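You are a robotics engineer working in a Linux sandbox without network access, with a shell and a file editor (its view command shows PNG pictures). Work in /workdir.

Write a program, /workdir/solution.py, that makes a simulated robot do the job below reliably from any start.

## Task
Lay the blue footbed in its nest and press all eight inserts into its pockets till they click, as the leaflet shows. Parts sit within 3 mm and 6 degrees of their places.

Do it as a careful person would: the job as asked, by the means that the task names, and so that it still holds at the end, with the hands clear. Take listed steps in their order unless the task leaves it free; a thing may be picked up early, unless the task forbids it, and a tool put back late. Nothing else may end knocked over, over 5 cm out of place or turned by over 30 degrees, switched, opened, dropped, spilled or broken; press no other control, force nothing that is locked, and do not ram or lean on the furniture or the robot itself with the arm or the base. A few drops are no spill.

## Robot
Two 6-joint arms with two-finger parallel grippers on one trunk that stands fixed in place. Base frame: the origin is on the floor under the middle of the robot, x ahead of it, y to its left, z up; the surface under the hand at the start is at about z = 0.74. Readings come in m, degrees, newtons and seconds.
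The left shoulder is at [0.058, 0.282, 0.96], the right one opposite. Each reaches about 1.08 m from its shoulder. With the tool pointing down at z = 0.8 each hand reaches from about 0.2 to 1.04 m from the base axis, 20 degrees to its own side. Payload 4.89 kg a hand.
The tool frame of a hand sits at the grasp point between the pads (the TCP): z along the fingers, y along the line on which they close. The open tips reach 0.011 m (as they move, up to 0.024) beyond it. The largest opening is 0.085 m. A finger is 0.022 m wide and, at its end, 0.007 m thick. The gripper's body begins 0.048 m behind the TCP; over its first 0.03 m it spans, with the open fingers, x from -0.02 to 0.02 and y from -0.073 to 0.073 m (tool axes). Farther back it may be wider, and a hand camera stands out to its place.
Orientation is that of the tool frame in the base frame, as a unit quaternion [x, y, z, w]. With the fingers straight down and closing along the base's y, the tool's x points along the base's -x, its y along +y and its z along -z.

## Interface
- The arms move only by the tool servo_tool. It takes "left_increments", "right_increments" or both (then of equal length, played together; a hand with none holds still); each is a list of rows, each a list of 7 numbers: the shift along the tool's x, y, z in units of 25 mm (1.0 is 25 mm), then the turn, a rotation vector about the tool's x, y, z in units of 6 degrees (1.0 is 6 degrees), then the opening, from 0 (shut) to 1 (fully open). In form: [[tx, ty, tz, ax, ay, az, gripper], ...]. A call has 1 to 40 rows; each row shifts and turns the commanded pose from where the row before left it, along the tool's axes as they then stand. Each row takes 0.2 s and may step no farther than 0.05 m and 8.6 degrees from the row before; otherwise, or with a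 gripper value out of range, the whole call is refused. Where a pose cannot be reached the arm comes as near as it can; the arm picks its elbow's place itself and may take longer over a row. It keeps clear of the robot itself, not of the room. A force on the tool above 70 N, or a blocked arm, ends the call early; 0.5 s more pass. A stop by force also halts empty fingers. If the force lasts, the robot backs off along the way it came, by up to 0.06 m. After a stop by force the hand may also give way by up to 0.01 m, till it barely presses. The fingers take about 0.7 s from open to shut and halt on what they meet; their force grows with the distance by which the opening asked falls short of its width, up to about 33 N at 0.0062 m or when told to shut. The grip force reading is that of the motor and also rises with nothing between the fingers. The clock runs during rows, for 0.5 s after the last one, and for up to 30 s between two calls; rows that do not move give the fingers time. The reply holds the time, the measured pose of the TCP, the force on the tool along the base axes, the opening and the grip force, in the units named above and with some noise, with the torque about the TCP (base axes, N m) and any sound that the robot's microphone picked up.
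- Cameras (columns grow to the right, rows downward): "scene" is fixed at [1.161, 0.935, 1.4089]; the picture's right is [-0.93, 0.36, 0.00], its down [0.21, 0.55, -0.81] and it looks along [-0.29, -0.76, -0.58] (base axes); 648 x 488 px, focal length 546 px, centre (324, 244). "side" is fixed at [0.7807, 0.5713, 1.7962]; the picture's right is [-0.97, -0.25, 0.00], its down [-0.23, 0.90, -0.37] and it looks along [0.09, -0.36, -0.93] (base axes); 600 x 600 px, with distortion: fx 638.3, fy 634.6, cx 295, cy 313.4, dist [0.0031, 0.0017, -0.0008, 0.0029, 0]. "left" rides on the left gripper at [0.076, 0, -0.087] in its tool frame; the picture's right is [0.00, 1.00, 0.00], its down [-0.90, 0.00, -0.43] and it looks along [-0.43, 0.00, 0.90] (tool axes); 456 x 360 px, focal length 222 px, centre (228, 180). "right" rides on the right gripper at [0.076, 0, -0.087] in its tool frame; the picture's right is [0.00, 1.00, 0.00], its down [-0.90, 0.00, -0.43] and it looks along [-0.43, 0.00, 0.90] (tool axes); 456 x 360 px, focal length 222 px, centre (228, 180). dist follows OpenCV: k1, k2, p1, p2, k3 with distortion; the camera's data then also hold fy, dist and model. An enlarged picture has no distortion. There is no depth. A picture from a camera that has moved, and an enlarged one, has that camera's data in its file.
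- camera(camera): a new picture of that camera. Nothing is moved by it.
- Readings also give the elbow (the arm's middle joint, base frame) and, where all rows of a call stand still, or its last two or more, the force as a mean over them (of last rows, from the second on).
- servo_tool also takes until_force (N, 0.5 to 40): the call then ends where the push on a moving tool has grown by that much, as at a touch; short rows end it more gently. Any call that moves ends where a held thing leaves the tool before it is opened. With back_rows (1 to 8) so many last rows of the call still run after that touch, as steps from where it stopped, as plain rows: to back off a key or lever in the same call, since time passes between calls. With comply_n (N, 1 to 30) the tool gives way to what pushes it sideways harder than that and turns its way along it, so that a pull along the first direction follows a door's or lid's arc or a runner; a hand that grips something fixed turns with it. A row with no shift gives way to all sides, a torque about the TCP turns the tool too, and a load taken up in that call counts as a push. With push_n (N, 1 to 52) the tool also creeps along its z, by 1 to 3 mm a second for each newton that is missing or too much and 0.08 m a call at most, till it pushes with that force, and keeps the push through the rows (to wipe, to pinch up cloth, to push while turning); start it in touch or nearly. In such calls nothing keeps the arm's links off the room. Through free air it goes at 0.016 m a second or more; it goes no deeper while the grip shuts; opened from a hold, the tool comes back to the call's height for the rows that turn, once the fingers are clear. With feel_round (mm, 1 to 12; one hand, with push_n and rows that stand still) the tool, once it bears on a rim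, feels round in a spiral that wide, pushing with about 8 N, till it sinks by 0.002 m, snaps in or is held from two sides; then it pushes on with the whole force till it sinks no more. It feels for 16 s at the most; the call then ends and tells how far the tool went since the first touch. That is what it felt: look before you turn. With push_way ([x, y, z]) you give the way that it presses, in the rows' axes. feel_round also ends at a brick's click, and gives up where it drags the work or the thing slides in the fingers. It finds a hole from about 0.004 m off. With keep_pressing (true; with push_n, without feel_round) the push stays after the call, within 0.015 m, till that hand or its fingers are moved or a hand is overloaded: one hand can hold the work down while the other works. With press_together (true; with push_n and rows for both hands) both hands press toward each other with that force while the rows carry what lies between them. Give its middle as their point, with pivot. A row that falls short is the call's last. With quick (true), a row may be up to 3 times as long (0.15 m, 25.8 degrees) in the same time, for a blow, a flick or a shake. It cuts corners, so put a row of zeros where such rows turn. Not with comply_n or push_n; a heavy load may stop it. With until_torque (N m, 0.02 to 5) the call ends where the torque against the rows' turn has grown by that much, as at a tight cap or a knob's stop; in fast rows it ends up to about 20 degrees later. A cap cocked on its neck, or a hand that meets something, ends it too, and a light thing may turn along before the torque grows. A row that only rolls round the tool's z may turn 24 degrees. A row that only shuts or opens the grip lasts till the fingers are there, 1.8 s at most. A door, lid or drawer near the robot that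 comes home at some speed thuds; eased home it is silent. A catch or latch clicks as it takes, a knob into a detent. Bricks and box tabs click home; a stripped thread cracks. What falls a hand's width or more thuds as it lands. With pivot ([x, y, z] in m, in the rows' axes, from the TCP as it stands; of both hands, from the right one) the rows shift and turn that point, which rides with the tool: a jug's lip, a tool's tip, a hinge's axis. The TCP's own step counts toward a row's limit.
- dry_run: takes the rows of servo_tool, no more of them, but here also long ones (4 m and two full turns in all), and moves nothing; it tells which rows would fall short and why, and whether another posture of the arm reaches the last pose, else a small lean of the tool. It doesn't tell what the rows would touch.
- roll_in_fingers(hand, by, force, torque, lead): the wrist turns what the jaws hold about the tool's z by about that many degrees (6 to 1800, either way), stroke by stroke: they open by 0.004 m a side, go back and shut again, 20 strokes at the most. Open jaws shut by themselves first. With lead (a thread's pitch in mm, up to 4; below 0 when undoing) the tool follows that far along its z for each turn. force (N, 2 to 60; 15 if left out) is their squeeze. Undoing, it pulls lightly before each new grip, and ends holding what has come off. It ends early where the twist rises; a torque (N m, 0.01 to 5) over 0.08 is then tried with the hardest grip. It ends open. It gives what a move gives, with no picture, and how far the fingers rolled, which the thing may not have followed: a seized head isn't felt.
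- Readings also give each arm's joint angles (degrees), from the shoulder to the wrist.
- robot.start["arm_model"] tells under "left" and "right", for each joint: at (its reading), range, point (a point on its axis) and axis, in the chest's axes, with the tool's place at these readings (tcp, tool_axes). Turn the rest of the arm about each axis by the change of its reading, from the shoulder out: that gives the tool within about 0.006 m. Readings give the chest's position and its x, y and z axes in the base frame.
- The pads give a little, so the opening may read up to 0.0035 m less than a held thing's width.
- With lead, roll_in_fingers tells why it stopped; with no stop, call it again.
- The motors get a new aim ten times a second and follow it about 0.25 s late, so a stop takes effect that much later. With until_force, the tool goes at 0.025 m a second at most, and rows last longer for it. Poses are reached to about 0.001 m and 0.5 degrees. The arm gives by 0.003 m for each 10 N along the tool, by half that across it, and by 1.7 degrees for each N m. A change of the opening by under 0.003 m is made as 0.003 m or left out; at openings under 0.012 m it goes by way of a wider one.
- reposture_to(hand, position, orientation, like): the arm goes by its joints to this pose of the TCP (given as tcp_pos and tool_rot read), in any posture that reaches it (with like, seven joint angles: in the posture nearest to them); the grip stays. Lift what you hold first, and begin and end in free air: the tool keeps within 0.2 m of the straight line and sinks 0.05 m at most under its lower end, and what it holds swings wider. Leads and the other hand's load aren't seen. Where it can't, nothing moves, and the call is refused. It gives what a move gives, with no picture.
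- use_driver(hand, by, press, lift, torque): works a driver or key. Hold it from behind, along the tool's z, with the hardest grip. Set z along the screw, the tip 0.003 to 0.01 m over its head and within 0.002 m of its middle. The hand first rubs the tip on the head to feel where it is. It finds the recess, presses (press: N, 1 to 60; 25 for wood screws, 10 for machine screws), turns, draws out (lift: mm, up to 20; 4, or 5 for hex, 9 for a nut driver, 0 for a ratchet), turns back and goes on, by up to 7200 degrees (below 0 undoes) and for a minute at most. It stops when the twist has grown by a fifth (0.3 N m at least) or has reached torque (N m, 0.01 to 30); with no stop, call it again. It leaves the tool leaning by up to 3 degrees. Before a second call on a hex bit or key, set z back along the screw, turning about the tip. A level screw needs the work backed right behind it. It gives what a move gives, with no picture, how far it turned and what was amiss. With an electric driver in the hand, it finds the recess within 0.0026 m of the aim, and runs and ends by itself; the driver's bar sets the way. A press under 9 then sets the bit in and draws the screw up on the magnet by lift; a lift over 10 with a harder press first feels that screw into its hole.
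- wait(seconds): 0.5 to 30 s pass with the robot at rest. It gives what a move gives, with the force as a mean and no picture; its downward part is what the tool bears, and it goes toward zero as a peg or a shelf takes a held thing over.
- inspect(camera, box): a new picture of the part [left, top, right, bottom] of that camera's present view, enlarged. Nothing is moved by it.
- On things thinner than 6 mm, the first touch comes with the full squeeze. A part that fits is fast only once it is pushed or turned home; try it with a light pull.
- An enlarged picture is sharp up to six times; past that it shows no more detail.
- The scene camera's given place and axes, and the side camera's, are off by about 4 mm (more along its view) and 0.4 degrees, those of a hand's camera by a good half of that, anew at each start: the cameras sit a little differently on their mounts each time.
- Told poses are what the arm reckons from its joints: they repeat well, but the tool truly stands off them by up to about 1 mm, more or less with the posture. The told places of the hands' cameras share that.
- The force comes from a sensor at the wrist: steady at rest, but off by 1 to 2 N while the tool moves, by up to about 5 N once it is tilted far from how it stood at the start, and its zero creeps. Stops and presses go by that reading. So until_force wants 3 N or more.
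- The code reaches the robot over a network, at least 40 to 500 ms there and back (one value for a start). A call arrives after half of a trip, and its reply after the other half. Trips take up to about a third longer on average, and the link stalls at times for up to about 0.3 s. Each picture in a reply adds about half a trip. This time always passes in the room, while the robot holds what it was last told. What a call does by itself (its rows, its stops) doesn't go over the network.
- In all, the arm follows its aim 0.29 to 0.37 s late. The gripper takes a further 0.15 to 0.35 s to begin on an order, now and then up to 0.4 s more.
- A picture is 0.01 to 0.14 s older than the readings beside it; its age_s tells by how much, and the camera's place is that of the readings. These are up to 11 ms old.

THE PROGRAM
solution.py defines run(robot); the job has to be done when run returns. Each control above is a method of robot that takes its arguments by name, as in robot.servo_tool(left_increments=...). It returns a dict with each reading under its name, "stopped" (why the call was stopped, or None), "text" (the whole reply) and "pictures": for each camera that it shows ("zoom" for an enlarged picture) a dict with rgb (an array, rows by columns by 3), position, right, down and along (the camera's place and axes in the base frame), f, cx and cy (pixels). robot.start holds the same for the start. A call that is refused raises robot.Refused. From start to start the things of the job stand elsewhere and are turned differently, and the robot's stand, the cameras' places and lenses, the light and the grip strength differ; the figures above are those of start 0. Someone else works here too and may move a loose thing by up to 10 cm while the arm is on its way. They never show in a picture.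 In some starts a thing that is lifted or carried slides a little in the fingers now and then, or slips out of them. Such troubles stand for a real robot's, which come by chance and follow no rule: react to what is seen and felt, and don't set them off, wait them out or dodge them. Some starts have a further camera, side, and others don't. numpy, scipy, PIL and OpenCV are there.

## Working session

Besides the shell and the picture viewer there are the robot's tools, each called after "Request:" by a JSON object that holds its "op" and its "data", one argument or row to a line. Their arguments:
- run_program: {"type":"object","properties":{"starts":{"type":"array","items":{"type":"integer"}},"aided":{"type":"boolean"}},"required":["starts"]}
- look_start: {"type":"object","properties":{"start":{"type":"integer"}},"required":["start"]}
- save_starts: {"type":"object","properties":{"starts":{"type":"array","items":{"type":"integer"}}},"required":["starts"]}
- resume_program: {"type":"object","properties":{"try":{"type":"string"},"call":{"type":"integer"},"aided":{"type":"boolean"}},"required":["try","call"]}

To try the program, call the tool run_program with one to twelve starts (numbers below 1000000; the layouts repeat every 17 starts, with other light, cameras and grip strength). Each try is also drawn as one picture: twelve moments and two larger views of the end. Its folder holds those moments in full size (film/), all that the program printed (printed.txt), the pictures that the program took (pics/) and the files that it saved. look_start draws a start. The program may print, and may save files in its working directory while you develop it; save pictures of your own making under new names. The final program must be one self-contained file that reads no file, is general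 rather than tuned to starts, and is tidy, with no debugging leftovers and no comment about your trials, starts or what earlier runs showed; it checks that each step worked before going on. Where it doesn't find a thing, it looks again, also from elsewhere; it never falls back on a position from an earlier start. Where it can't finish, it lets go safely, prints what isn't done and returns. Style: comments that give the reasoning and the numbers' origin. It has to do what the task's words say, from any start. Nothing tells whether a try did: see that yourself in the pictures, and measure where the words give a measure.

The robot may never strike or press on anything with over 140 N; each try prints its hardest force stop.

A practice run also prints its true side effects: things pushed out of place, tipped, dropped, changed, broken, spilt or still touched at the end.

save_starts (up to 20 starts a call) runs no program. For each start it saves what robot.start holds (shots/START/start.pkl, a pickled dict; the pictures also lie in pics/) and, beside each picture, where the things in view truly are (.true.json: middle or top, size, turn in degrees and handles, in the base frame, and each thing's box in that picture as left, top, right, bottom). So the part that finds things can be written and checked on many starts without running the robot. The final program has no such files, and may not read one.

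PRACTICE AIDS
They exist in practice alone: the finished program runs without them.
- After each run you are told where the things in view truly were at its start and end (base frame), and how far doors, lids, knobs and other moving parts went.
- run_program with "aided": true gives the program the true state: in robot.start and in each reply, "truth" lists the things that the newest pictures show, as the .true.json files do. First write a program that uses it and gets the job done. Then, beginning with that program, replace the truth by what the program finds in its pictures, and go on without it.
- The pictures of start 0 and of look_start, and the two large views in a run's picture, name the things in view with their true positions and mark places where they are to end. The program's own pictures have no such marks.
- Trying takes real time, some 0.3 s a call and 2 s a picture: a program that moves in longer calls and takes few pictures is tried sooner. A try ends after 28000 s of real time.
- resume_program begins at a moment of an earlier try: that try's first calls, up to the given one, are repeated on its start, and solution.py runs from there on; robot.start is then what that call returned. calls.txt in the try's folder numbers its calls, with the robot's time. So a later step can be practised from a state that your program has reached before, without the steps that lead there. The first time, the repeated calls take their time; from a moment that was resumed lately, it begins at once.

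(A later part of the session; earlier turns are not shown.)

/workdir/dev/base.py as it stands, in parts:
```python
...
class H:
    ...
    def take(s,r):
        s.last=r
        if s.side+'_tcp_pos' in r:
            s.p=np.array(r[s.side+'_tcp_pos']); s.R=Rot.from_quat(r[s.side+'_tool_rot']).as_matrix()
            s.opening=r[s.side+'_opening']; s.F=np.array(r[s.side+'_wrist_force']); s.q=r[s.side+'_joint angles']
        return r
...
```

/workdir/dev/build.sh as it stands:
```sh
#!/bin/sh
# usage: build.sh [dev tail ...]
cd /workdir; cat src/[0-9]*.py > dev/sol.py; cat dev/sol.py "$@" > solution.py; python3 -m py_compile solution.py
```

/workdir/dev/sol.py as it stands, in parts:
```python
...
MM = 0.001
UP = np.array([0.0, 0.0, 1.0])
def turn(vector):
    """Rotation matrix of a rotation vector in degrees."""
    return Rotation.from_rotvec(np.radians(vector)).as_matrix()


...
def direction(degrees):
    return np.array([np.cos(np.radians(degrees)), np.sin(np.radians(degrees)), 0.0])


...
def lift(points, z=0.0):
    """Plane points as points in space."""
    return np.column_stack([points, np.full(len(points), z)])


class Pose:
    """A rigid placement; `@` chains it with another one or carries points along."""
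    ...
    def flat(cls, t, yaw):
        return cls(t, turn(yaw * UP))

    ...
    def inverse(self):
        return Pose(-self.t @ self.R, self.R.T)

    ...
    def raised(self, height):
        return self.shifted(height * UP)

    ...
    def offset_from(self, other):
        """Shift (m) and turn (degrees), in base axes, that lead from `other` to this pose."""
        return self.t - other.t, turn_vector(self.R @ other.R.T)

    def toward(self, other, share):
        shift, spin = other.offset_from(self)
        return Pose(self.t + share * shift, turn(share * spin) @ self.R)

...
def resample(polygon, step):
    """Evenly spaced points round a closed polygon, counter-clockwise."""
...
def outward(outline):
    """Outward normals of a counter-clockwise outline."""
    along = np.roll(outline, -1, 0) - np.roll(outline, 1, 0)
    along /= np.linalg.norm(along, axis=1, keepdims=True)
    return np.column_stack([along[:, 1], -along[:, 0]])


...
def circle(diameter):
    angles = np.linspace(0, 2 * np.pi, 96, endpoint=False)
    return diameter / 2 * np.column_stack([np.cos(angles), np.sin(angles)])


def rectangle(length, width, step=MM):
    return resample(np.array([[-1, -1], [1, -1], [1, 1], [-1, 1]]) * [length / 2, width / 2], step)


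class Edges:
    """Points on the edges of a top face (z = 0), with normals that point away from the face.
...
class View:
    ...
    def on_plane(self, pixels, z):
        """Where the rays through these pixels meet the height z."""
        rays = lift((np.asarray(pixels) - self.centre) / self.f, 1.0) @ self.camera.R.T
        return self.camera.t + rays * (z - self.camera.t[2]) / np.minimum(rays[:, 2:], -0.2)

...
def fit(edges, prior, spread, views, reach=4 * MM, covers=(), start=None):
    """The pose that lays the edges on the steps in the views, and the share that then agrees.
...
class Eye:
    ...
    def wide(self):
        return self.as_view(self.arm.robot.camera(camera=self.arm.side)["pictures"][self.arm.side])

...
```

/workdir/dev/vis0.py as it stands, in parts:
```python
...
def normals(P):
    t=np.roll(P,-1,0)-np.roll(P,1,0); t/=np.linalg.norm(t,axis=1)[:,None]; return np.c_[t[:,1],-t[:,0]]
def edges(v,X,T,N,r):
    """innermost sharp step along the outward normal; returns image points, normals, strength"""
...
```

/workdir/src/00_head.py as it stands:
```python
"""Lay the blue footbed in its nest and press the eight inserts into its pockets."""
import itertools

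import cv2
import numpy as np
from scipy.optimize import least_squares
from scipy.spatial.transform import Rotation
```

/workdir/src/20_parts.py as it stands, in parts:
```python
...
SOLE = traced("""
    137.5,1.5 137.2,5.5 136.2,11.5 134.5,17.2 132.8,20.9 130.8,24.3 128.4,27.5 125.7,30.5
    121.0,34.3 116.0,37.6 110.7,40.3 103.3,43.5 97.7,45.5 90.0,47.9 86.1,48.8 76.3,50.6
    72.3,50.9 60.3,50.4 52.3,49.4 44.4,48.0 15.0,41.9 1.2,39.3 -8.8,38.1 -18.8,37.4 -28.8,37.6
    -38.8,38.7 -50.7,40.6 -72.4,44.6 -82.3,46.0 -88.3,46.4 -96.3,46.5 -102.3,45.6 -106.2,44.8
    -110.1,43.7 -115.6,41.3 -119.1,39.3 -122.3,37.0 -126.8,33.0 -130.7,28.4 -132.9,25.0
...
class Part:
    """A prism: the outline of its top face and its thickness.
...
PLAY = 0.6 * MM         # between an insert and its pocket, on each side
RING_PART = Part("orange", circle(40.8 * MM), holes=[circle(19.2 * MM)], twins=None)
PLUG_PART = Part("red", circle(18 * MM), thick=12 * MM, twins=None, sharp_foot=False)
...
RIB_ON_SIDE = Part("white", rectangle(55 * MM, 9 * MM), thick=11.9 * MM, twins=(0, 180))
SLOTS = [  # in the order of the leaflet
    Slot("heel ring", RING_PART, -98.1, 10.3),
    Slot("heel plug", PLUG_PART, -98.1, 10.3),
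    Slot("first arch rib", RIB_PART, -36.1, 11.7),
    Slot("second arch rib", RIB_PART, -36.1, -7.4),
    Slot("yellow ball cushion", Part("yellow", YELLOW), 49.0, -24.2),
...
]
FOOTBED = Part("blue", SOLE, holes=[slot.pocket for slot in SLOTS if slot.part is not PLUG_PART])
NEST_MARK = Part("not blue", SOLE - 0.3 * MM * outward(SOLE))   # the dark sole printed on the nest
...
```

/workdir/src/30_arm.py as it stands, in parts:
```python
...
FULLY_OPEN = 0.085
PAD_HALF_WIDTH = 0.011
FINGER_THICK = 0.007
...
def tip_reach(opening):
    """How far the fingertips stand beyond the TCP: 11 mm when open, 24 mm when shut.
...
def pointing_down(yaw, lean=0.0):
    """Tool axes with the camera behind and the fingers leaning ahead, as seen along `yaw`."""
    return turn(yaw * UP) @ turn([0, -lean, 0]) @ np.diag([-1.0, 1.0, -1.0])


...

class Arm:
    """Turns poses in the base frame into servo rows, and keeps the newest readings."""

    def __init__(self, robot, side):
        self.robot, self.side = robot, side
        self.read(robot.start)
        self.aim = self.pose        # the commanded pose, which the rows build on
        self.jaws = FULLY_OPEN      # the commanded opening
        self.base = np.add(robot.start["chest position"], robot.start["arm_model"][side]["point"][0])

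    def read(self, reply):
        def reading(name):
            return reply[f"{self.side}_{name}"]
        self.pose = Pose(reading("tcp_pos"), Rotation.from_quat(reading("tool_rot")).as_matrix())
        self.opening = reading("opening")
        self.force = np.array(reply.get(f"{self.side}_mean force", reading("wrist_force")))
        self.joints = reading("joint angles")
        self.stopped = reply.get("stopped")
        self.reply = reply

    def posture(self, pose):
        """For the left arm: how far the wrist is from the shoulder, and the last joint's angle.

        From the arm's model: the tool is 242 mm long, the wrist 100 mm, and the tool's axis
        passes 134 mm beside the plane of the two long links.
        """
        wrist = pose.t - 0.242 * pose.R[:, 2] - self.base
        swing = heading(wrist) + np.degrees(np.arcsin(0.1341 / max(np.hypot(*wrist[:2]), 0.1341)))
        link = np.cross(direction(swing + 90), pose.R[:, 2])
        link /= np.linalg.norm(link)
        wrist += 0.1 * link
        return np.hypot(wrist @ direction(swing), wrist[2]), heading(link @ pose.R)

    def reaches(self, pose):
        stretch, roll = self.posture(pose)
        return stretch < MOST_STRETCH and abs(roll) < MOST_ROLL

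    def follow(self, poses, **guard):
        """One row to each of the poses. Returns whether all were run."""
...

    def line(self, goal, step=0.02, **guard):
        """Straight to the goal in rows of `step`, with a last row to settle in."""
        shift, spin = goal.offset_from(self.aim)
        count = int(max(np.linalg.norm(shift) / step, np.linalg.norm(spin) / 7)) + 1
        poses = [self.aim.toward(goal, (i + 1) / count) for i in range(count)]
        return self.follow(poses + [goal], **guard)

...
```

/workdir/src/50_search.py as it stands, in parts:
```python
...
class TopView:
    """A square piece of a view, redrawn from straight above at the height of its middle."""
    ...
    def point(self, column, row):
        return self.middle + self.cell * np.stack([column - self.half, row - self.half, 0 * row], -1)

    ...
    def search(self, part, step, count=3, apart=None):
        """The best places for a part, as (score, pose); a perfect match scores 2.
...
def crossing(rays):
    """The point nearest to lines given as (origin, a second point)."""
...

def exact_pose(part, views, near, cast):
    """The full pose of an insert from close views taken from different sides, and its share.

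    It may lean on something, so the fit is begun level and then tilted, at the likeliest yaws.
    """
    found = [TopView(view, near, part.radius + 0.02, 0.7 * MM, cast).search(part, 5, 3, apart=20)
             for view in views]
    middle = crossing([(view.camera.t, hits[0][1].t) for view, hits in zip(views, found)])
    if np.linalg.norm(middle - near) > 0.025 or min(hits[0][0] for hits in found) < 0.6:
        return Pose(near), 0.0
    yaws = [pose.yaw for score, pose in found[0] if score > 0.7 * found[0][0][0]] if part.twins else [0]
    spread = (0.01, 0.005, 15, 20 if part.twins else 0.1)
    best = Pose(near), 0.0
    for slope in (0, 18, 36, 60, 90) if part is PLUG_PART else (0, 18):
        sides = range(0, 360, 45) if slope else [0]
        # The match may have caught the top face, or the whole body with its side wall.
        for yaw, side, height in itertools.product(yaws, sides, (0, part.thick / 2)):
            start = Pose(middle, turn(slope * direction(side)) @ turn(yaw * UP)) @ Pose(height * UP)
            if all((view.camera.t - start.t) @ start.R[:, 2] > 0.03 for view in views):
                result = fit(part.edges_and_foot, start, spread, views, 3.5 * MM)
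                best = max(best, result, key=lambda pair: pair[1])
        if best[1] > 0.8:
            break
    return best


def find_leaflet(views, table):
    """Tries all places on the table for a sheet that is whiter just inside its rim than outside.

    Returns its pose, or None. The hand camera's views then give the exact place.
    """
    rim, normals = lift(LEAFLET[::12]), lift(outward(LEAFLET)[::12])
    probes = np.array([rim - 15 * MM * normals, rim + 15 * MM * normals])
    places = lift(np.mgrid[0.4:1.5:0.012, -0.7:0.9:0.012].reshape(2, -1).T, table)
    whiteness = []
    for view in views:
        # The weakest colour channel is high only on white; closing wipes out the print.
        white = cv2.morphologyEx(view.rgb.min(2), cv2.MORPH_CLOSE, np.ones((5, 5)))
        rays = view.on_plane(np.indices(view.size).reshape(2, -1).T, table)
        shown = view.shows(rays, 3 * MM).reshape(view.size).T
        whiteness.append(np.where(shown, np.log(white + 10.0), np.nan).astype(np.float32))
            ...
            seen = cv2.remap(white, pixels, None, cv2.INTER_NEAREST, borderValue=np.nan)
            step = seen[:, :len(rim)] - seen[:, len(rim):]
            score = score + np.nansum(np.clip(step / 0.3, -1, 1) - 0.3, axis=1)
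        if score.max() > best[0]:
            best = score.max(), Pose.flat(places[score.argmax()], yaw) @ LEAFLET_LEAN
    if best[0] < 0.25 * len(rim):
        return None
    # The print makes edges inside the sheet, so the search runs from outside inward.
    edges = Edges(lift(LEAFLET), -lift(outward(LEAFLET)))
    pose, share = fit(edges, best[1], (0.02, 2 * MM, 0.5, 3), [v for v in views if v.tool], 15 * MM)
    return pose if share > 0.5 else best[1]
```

```bash
cd /workdir && python3 - <<'E'
import re
p='src/20_parts.py'; s=open(p).read()
old=s[s.index('FOOTBED = Part('):]
new='''FOOTBED = Part("blue", SOLE, holes=[slot.pocket for slot in SLOTS if slot.part is not PLUG_PART],
               sharp_foot=False)
BOARD = Part("not blue", rectangle(0.17, 0.25, 4 * MM), thick=8 * MM, twins=(0, 180))
# The board under the footbed lies at a slant to it; this covers it either way.
FOOTBED_BOARD = Part("not blue", rectangle(0.30, 0.20, 4 * MM), thick=16 * MM)

# The nest is a plate with a dark sole printed on it and six pins round that.
NEST_PLATE = Part("not blue", rectangle(0.307, 0.128, 2 * MM), thick=12 * MM)
NEST_MARK = Part("not blue", SOLE - 0.3 * MM * outward(SOLE))
MARK_PLACE = Pose([0, 0, 0.6 * MM])     # the print stands a little over what the fingers feel
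BED_PLACE = Pose([0, 0, FOOTBED.thick])
PIN = Part("not blue", circle(8 * MM), thick=11 * MM)
PIN_PLACES = [Pose([x * MM, y * MM, PIN.thick])
              for x, y in ((-142, 9), (142, 2.5), (-95, -31), (-98, 51), (72, -55), (74, 55))]

# The leaflet is an A3 sheet that leans back by 28 degrees, on a stand. Its frame lies in the
# sheet, in the middle of the lower edge, with y up the sheet.
LEAFLET = Part("white", rectangle(0.42, 0.297, 4 * MM) + [0, 0.297 / 2], thick=0.1)
LEAFLET_LEAN = Pose(R=turn([90 - 28, 0, 0]))
'''
open(p,'w').write(s.replace(old,new))
p='src/50_search.py'; s=open(p).read()
s=s.replace("lift(LEAFLET[::12]), lift(outward(LEAFLET)[::12])","LEAFLET.edges.points[::12], LEAFLET.edges.normals[::12]")
s=s.replace("Edges(lift(LEAFLET), -lift(outward(LEAFLET)))","Edges(LEAFLET.edges.points, -LEAFLET.edges.normals)")
old=s[s.index('def exact_pose'):s.index('def find_leaflet')]
new='''def exact_pose(part, views, near, cast):
    """The full pose of a part from views taken from different sides, and its share.

    It may lean on something, so the fit is begun level and then tilted, at the likeliest yaws.
    """
    cell = max(0.7 * MM, part.radius / 60)
    found = [TopView(view, near, part.radius + 0.02, cell, cast).search(part, 5, 3, apart=20)
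             for view in views]
    middle = crossing([(view.camera.t, hits[0][1].t) for view, hits in zip(views, found)])
    if np.linalg.norm(middle - near) > 0.03 or min(hits[0][0] for hits in found) < 0.6:
        return Pose(near), 0.0
    yaws = [pose.yaw for score, pose in found[0] if score > 0.7 * found[0][0][0]] if part.twins else [0]
    spread = (0.01, 0.005, 15, 20 if part.twins else 0.1)
    best = Pose(near), 0.0
    for slope in {PLUG_PART: (0, 18, 36, 60, 90), FOOTBED: (0, 5)}.get(part, (0, 18)):
        sides = range(0, 360, 45) if slope else [0]
        # The match may have caught the top face, or the whole body with its side wall.
        for yaw, side, height in itertools.product(yaws, sides, (0, part.thick / 2)):
            start = Pose(middle, turn(slope * direction(side)) @ turn(yaw * UP)) @ Pose(height * UP)
            if all((view.camera.t - start.t) @ start.R[:, 2] > 0.03 for view in views):
                result = fit(part.edges_and_foot, start, spread, views, max(3.5 * MM, 3 * cell))
                best = max(best, result, key=lambda pair: pair[1])
        if best[1] > 0.8:
            break
    return best


def mat_points(views, z, cast):
    """Points on the rim of the largest green patch in each view: the mat."""
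    found = []
    for view in views:
        top = TopView(view, view.on_plane([view.size / 2], z)[0], 0.4, 5 * MM, cast)
        green = cv2.morphologyEx(np.uint8(top.colour["mat"] > 0.7), cv2.MORPH_OPEN, np.ones((7, 7)))
        patches = cv2.findContours(green, cv2.RETR_EXTERNAL, cv2.CHAIN_APPROX_SIMPLE)[0]
        if patches:
            found.extend(top.point(*max(patches, key=cv2.contourArea)[:, 0].T))
    return np.reshape(found, (-1, 3))


'''
s=s.replace(old,new)
open(p,'w').write(s)

p='src/30_arm.py'; s=open(p).read()
old=s[s.index('class Arm:'):s.index('    def posture')]
new='''class Arm:
    """Turns poses in the base frame into servo rows, and keeps the newest readings."""

    def __init__(self, robot, side):
        self.robot, self.side = robot, side
        self.snaps = 0              # how many the microphone has picked up
        self.read(robot.start)
        self.aim = self.pose        # the commanded pose, which the rows build on
        self.jaws = FULLY_OPEN      # the commanded opening
        self.base = np.add(robot.start["chest position"], robot.start["arm_model"][side]["point"][0])

    def read(self, reply):
        def reading(name):
            return reply[f"{self.side}_{name}"]
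        self.pose = Pose(reading("tcp_pos"), Rotation.from_quat(reading("tool_rot")).as_matrix())
        self.opening = reading("opening")
        # Empty fingers read under 1 N unless they are shut on each other.
        self.gripping = reading("grip_force") > 2 and self.opening > 3 * MM
        self.stopped = reply.get("stopped")
        heard = [line for line in reply["text"].splitlines() if line.startswith("heard")]
        self.snaps += any("snap" in line or "click" in line for line in heard)

'''
s=s.replace(old,new)
old=s[s.index('    def line('):]
new='''    def line(self, *goals, step=0.02, **guard):
        """Straight from goal to goal in rows of `step` and 7 degrees, and a row to settle in."""
        poses = []
        for start, goal in zip((self.aim, *goals), goals):
            shift, spin = goal.offset_from(start)
            count = int(max(np.linalg.norm(shift) / step, np.linalg.norm(spin) / 7)) + 1
            poses += [start.toward(goal, (i + 1) / count) for i in range(count)]
        return self.follow(poses + poses[-1:], **guard)

    def feel(self, goal, force=3.0):
        """Goes toward the goal at 10 mm a second. Returns whether it met something."""
        return not self.line(goal, step=2 * MM, until_force=force)

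    def trust_reading(self):
        """In free air the tool is where it is commanded, so the reading corrects the books.

        It is taken whole where it is off by more than the arm's 1 mm and 0.5 degrees.
        """
        shift, spin = self.pose.offset_from(self.aim)
        astray = np.linalg.norm(shift) > 1.3 * MM or np.linalg.norm(spin) > 0.7
        self.aim = self.aim.toward(self.pose, 1.0 if astray else 0.3)

    def set_jaws(self, opening):
        self.jaws = float(np.clip(opening, 0, FULLY_OPEN))
        self.follow([self.aim])
'''
s=s.replace(old,new)
open(p,'w').write(s)
E
cat > src/60_plan.py <<'E'


# ---------------------------------------------------------------------------------- planning
WIDE_GAP = 0.02     # gaps wider than this are all the same
MOST_TILT = 35      # degrees; beyond that the camera's bracket comes down to the table


class Solid:
    """The convex hull of a part, as something that is in the hand's way."""
    FACES = np.array([direction(angle) for angle in range(0, 360, 15)] + [UP, -UP])

    def __init__(self, part, pose, margin=0.0):
        self.to_own = pose.inverse()
        self.limits = (part.corners @ self.FACES.T).max(0) + margin
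        self.middle = pose.t
        self.radius = np.hypot(part.radius, part.thick) + margin + WIDE_GAP

    def gap(self, points):
        near = points[((points - self.middle) ** 2).sum(1) < self.radius ** 2]
        return ((self.to_own @ near) @ self.FACES.T - self.limits).max(1).min(initial=WIDE_GAP)


def grid(*ranges):
    return np.array(list(itertools.product(*ranges)))


@functools.lru_cache(maxsize=None)
def hand_points(*openings):
    """Points on the hand in the tool frame, with the fingers at each of these openings."""
    points = [grid(np.linspace(-0.1, 0.1, 9), (-0.025, 0.025), (-0.075, -0.13)),    # camera, bracket
              grid((-0.06, 0, 0.06), (-0.06, 0, 0.06), (-0.14, -0.22, -0.3))]       # wrist
    for opening in openings:
        x, side, out, back = grid(np.linspace(-1, 1, 7), (-1, 1), (0, 0.5, 1), (0, 0.004, 0.01, 0.02)).T
        y = side * (opening / 2 + out * (FINGER_THICK + 0.2 * back))
        points.append(np.column_stack([x * PAD_HALF_WIDTH, y, tip_reach(opening) - back]))
        points.append(grid((-0.02, 0.02), np.linspace(-0.073, 0.073, 7), (tip_reach(opening) - 0.04, -0.07)))
    return np.vstack(points)


class Grip:
    """A way to pinch a part.

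    `place` lies on the top face midway between the pads, with y along the closing line. The
    tips go `bite` down the sides, which leaves the lower half free to enter a pocket. A
    squeeze of 5 mm gives 8 to 15 N, and keeps the soft parts nearly in shape.
    """

    def __init__(self, place, width, flaw=0.0, bite=4.5 * MM, squeeze=5 * MM, spare=5 * MM):
        self.place, self.width, self.flaw, self.bite = place, width, flaw, bite
        self.shut = max(width - squeeze, 0.0)
        self.open = min(width + 2 * spare, FULLY_OPEN)
        self.loose = min(width + spare, FULLY_OPEN)

    def hold(self, yaw, lean):
        """The tool in the part's frame. It leans about the closing line, so the pads stay flat
        on the part; the more it leans, the more it grips with the pads' low corners."""
        R = pointing_down(yaw, lean)
        on_pad = [8 * MM * np.clip(lean / 25, -1, 1), 0, tip_reach(self.width - 2 * MM)]
        return self.place @ Pose(-self.bite * UP - R @ on_pad, R)


def pinches(part):
    """The grips at which both pads lie on the outline opposite each other."""
    found = []
    for yaw in range(0, 180, 15 if part.twins is None else 5):
        x, y = (part.outline @ turn(yaw * UP)[:2, :2]).T
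        options = []
        for offset in np.arange(-12, 13, 3) * MM:
            band = abs(x - offset) < PAD_HALF_WIDTH
            if not band.any():
                continue
            low, high = y[band].min(), y[band].max()
            # The outline gives by about 1 mm; the pads bear on what lies within that.
            first, second = x[band & (y < low + MM)], x[band & (y > high - MM)]
            begin, end = max(first.min(), second.min()), min(first.max(), second.max())
            middle = turn(yaw * UP) @ [(begin + end) / 2, (low + high) / 2, 0]
            flaw = 0.02 / max(end - begin, 1e-6) + 100 * abs(begin + end) / 2 + 20 * abs(offset)
            options.append((flaw, Pose.flat(middle, yaw), high - low))
        flaw, place, width = min(options, key=lambda option: option[0])
        if flaw < 4.5:
            found += [Grip(place, width, flaw), Grip(place, width, flaw + 2, bite=3.5 * MM)]
    return found


def rim_grip(angle):
    """On the wall round the footbed's heel pocket, with one finger in the pocket."""
    heel = SLOTS[0].place.t * [1, 1, 0]
    inner = RING_PART.radius + PLAY
    around = lift(SOLE) - heel
    beside = abs(around @ direction(angle + 90)) < 4 * MM
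    outer = (around[beside] @ direction(angle)).max()
    place = Pose.flat(heel + (inner + outer) / 2 * direction(angle), angle - 90)
    return Grip(place, outer - inner, 2.0, bite=3.7 * MM, squeeze=FULLY_OPEN, spare=7.5 * MM)


# The footbed fits the jaws only at its waist, 75 mm wide. Far off, where the hand has to point
# outward, it is taken by the rim; that grip is too loose to aim by, so it only brings it nearer.
WAIST_GRIPS = [Grip(Pose.flat([-0.02, 0, 0], -7), 0.075, bite=5.5 * MM, squeeze=10 * MM, spare=10 * MM)]
RIM_GRIPS = [rim_grip(angle) for angle in range(80, 281, 10)]
GRIPS = {part: pinches(part) for part in [slot.part for slot in SLOTS] + [RIB_ON_SIDE]}


class Plan:
    """How to take a part and where to put it down."""

    def __init__(self, cost, grip, hold, goal):
        self.cost, self.grip, self.hold, self.goal = cost, grip, hold, goal


class Room:
    """What stands on the table, and which poses of the hand it leaves free."""

    def __init__(self, arm, table):
        self.arm, self.table = arm, table
        self.leaflet = None
        self.ground = np.zeros((0, 3))  # points known to be on the table
        self.solids = {}                # lists of them, by name

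    def gap(self, points, but=()):
        solids = [solid for name, group in self.solids.items() if name not in but for solid in group]
        return min([points[:, 2].min() - self.table] + [solid.gap(points) for solid in solids])

    def clear_of_leaflet(self, points):
        return all(solid.gap(points) > 10 * MM for solid in self.solids.get("leaflet", ()))

    def allows(self, pose):
        return self.arm.reaches(pose) and self.clear_of_leaflet(pose @ hand_points(FULLY_OPEN))

    def trouble(self, tool, *openings):
        """What speaks against a working pose: narrow gaps and a slanted hand."""
        if tool.tilt > MOST_TILT or not (self.arm.reaches(tool) and self.arm.reaches(tool.raised(0.03))):
            return np.inf
        gap = self.gap(tool @ hand_points(*openings)) / MM
        return 6 / (min(gap, 5) + 0.5) + tool.tilt / 20 if gap > 0 else np.inf

    def plan(self, pose, grips, goals, shunned=()):
        """The cheapest way to bring a part from the pose to one of the goals, or None.

        Goals come with a cost each. Holds near the shunned ones have failed before.
        """
        takes = []
        for grip, yaw, lean in itertools.product(grips, (0, 180), range(-32, 33, 4)):
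            hold = grip.hold(yaw, lean)
            tool = pose @ hold
            cost = grip.flaw + abs(lean) / 20 + self.trouble(tool, grip.open, grip.width)
            cost += 5 * sum(abs(tool.R[:, 1] @ other.R[:, 1]) > 0.95 for other in shunned)
            takes.append((cost, grip, hold))
        best = Plan(np.inf, None, None, None)
        for cost, grip, hold in sorted(takes, key=lambda take: take[0]):
            for extra, goal in goals:
                if cost + extra + 1 < best.cost:    # no working pose costs less than 1
                    lay = goal @ hold
                    swing = abs(self.arm.posture(lay)[1] - self.arm.posture(pose @ hold)[1])
                    total = cost + extra + swing / 200 + self.trouble(lay, grip.loose, grip.width)
                    if total < best.cost:
                        best = Plan(total, grip, hold, goal)
        return best if best.grip else None

    def free_places(self, part, pose):
        """Level poses on the bare table, the nearest first, where the hand can stand upright.

        The table is convex, so all that lies between things on it is table, too.
        """
        hull = cv2.convexHull(np.float32(self.ground[:, :2]))
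        spots = [spot for spot in grid(np.arange(0.3, 1.1, 0.02), np.arange(-0.4, 0.9, 0.02))
                 if cv2.pointPolygonTest(hull, spot, True) > 0.03
                 and np.linalg.norm(spot - self.arm.base[:2]) < 0.86]
        places = [(10 * np.linalg.norm(spot - pose.t[:2]) + abs(spin) / 90, spot, spin)
                  for spot in spots for spin in range(-180, 180, 20)]
        rim = resample(part.outline + 0.012 * outward(part.outline), 8 * MM)
        face = lift(np.vstack([rim * scale for scale in (1, 0.7, 0.4)]), -part.thick / 2)
        for cost, spot, spin in sorted(places, key=lambda place: place[0]):
            place = Pose.flat([*spot, self.table + part.thick], pose.yaw + spin)
            points = place @ face
            solids = itertools.chain(*self.solids.values())
            if (all(solid.gap(points) > 8 * MM for solid in solids)
                    and all(cv2.pointPolygonTest(hull, point, True) > -0.012 for point in points[:len(rim), :2])):
                yield cost, place
E
sed -i 's/^import itertools/import functools\nimport itertools/' src/00_head.py; dev/build.sh; cd dev; python3 - <<'E'
from logs import *
for p,g in GRIPS.items(): print(p.colour,len(g),[(round(x.place.yaw),round(x.width*1e3,1),(x.place.t[:2]*1e3).round().tolist(),round(x.flaw,1)) for x in g[::2]])
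print([(round(x.place.yaw+90),round(x.width*1e3,1)) for x in RIM_GRIPS])
x,y=((SOLE-[-0.02,0])@turn(-7*UP)[:2,:2]).T; b=abs(x)<0.011; print(y[b].min(),y[b].max())
for yaw in range(-14,1,2):
  for x0 in (-0.04,-0.03,-0.02,-0.01):
    x,y=((SOLE-[x0,0])@turn(yaw*UP)[:2,:2]).T; b=abs(x)<0.011; print(yaw,x0,(np.array([y[b].min(),y[b].max(),np.ptp(y[b])])*1e3).round(1),end=' | ')
  print()
E
```

```text
orange 24 [(0, np.float64(40.8), [-0.0, 0.0], np.float64(1.9)), (15, np.float64(40.8), [-0.0, 0.0], np.float64(1.9)), (30, np.float64(40.8), [-0.0, -0.0], np.float64(1.9)), (45, np.float64(40.8), [-0.0, -0.0], np.float64(1.9)), (60, np.float64(40.8), [-0.0, -0.0], np.float64(1.9)), (75, np.float64(40.8), [0.0, 0.0], np.float64(1.9)), (90, np.float64(40.8), [0.0, 0.0], np.float64(1.9)), (105, np.float64(40.8), [-0.0, 0.0], np.float64(1.9)), (120, np.float64(40.8), [-0.0, 0.0], np.float64(1.9)), (135, np.float64(40.8), [-0.0, 0.0], np.float64(1.9)), (150, np.float64(40.8), [-0.0, 0.0], np.float64(1.9)), (165, np.float64(40.8), [-0.0, 0.0], np.float64(1.9))]
red 24 [(0, np.float64(18.0), [-0.0, 0.0], np.float64(2.5)), (15, np.float64(18.0), [-0.0, -0.0], np.float64(2.5)), (30, np.float64(18.0), [-0.0, -0.0], np.float64(2.5)), (45, np.float64(18.0), [-0.0, -0.0], np.float64(2.5)), (60, np.float64(18.0), [-0.0, -0.0], np.float64(2.5)), (75, np.float64(18.0), [0.0, 0.0], np.float64(2.5)), (90, np.float64(18.0), [0.0, 0.0], np.float64(2.5)), (105, np.float64(18.0), [-0.0, 0.0], np.float64(2.5)), (120, np.float64(18.0), [-0.0, 0.0], np.float64(2.5)), (135, np.float64(18.0), [-0.0, 0.0], np.float64(2.5)), (150, np.float64(18.0), [-0.0, 0.0], np.float64(2.5)), (165, np.float64(18.0), [-0.0, -0.0], np.float64(2.5))]
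white 8 [(0, np.float64(11.9), [-0.0, 0.0], np.float64(1.0)), (85, np.float64(56.0), [-0.0, 0.0], np.float64(4.0)), (90, np.float64(55.8), [-0.0, -0.0], np.float64(2.3)), (95, np.float64(56.0), [-0.0, 0.0], np.float64(4.4))]
yellow 12 [(0, np.float64(40.2), [-0.0, 0.0], np.float64(1.0)), (5, np.float64(41.0), [4.0, 0.0], np.float64(2.4)), (85, np.float64(46.8), [-0.0, -7.0], np.float64(2.8)), (90, np.float64(45.8), [0.0, 0.0], np.float64(1.0)), (95, np.float64(47.0), [-0.0, -4.0], np.float64(2.4)), (175, np.float64(41.0), [2.0, 0.0], np.float64(2.1))]
green 12 [(0, np.float64(41.8), [16.0, 0.0], np.float64(3.7)), (5, np.float64(40.7), [6.0, -1.0], np.float64(2.6)), (10, np.float64(42.3), [17.0, -0.0], np.float64(4.2)), (85, np.float64(54.8), [0.0, 1.0], np.float64(2.0)), (90, np.float64(53.8), [0.0, 0.0], np.float64(1.0)), (95, np.float64(54.9), [0.0, -7.0], np.float64(2.8))]
pink 14 [(15, np.float64(37.0), [-13.0, 1.0], np.float64(3.9)), (25, np.float64(36.5), [-11.0, 2.0], np.float64(4.0)), (30, np.float64(36.7), [-10.0, 3.0], np.float64(4.3)), (40, np.float64(37.6), [-8.0, 4.0], np.float64(4.2)), (85, np.float64(45.2), [0.0, 10.0], np.float64(3.4)), (90, np.float64(44.8), [-0.0, 11.0], np.float64(2.9)), (95, np.float64(45.5), [-0.0, 8.0], np.float64(3.4))]
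purple 18 [(0, np.float64(36.8), [-16.0, 0.0], np.float64(4.3)), (85, np.float64(45.5), [-0.0, -7.0], np.float64(2.8)), (90, np.float64(44.5), [0.0, -8.0], np.float64(2.3)), (95, np.float64(45.1), [0.0, -8.0], np.float64(2.5)), (100, np.float64(45.5), [0.0, -8.0], np.float64(3.4)), (105, np.float64(45.7), [-0.0, -8.0], np.float64(3.9)), (160, np.float64(35.8), [-12.0, -1.0], np.float64(4.2)), (165, np.float64(36.2), [-13.0, -1.0], np.float64(4.3)), (170, np.float64(36.4), [-14.0, -0.0], np.float64(4.3))]
white 4 [(0, np.float64(9.0), [-0.0, 0.0], np.float64(1.0)), (90, np.float64(55.0), [0.0, 0.0], np.float64(2.2))]
[(80, np.float64(16.0)), (90, np.float64(15.2)), (100, np.float64(14.5)), (110, np.float64(14.4)), (120, np.float64(14.6)), (130, np.float64(15.0)), (140, np.float64(15.6)), (150, np.float64(16.4)), (160, np.float64(17.3)), (170, np.float64(18.0)), (180, np.float64(18.4)), (190, np.float64(18.1)), (200, np.float64(17.4)), (210, np.float64(16.5)), (220, np.float64(15.7)), (230, np.float64(14.9)), (240, np.float64(14.3)), (250, np.float64(14.0)), (260, np.float64(14.3)), (270, np.float64(15.4)), (-80, np.float64(17.1))]
-0.03818955283903562 0.04024195673045462
-14 -0.04 [-32.8  41.1  73.9] | -14 -0.03 [-34.4  41.6  76. ] | -14 -0.02 [-36.5  42.7  79.2] | -14 -0.01 [-39.   45.2  84.2] | 
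-12 -0.04 [-32.2  40.3  72.5] | -12 -0.03 [-34.3  40.7  75. ] | -12 -0.02 [-36.9  41.7  78.6] | -12 -0.01 [-39.5  44.   83.4] | 
-10 -0.04 [-32.3  40.   72.3] | -10 -0.03 [-34.8  40.3  75.2] | -10 -0.02 [-37.4  41.3  78.7] | -10 -0.01 [-39.8  42.9  82.7] | 
-8 -0.04 [-32.7  39.3  72. ] | -8 -0.03 [-35.2  39.5  74.7] | -8 -0.02 [-37.8  40.4  78.2] | -8 -0.01 [-40.3  41.9  82.2] | 
-6 -0.04 [-33.3  39.   72.3] | -6 -0.03 [-35.8  38.8  74.6] | -6 -0.02 [-38.4  39.6  78. ] | -6 -0.01 [-40.9  40.9  81.9] | 
-4 -0.04 [-33.6  39.5  73.1] | -4 -0.03 [-36.2  38.2  74.3] | -4 -0.02 [-39.1  39.2  78.3] | -4 -0.01 [-41.6  40.6  82.2] | 
-2 -0.04 [-34.3  39.9  74.2] | -2 -0.03 [-36.9  38.3  75.2] | -2 -0.02 [-39.4  38.5  78. ] | -2 -0.01 [-42.   39.7  81.7] | 
0 -0.04 [-35.2  40.5  75.7] | 0 -0.03 [-37.7  38.9  76.6] | 0 -0.02 [-40.3  38.   78.3] | 0 -0.01 [-42.8  39.1  81.9] | 
```

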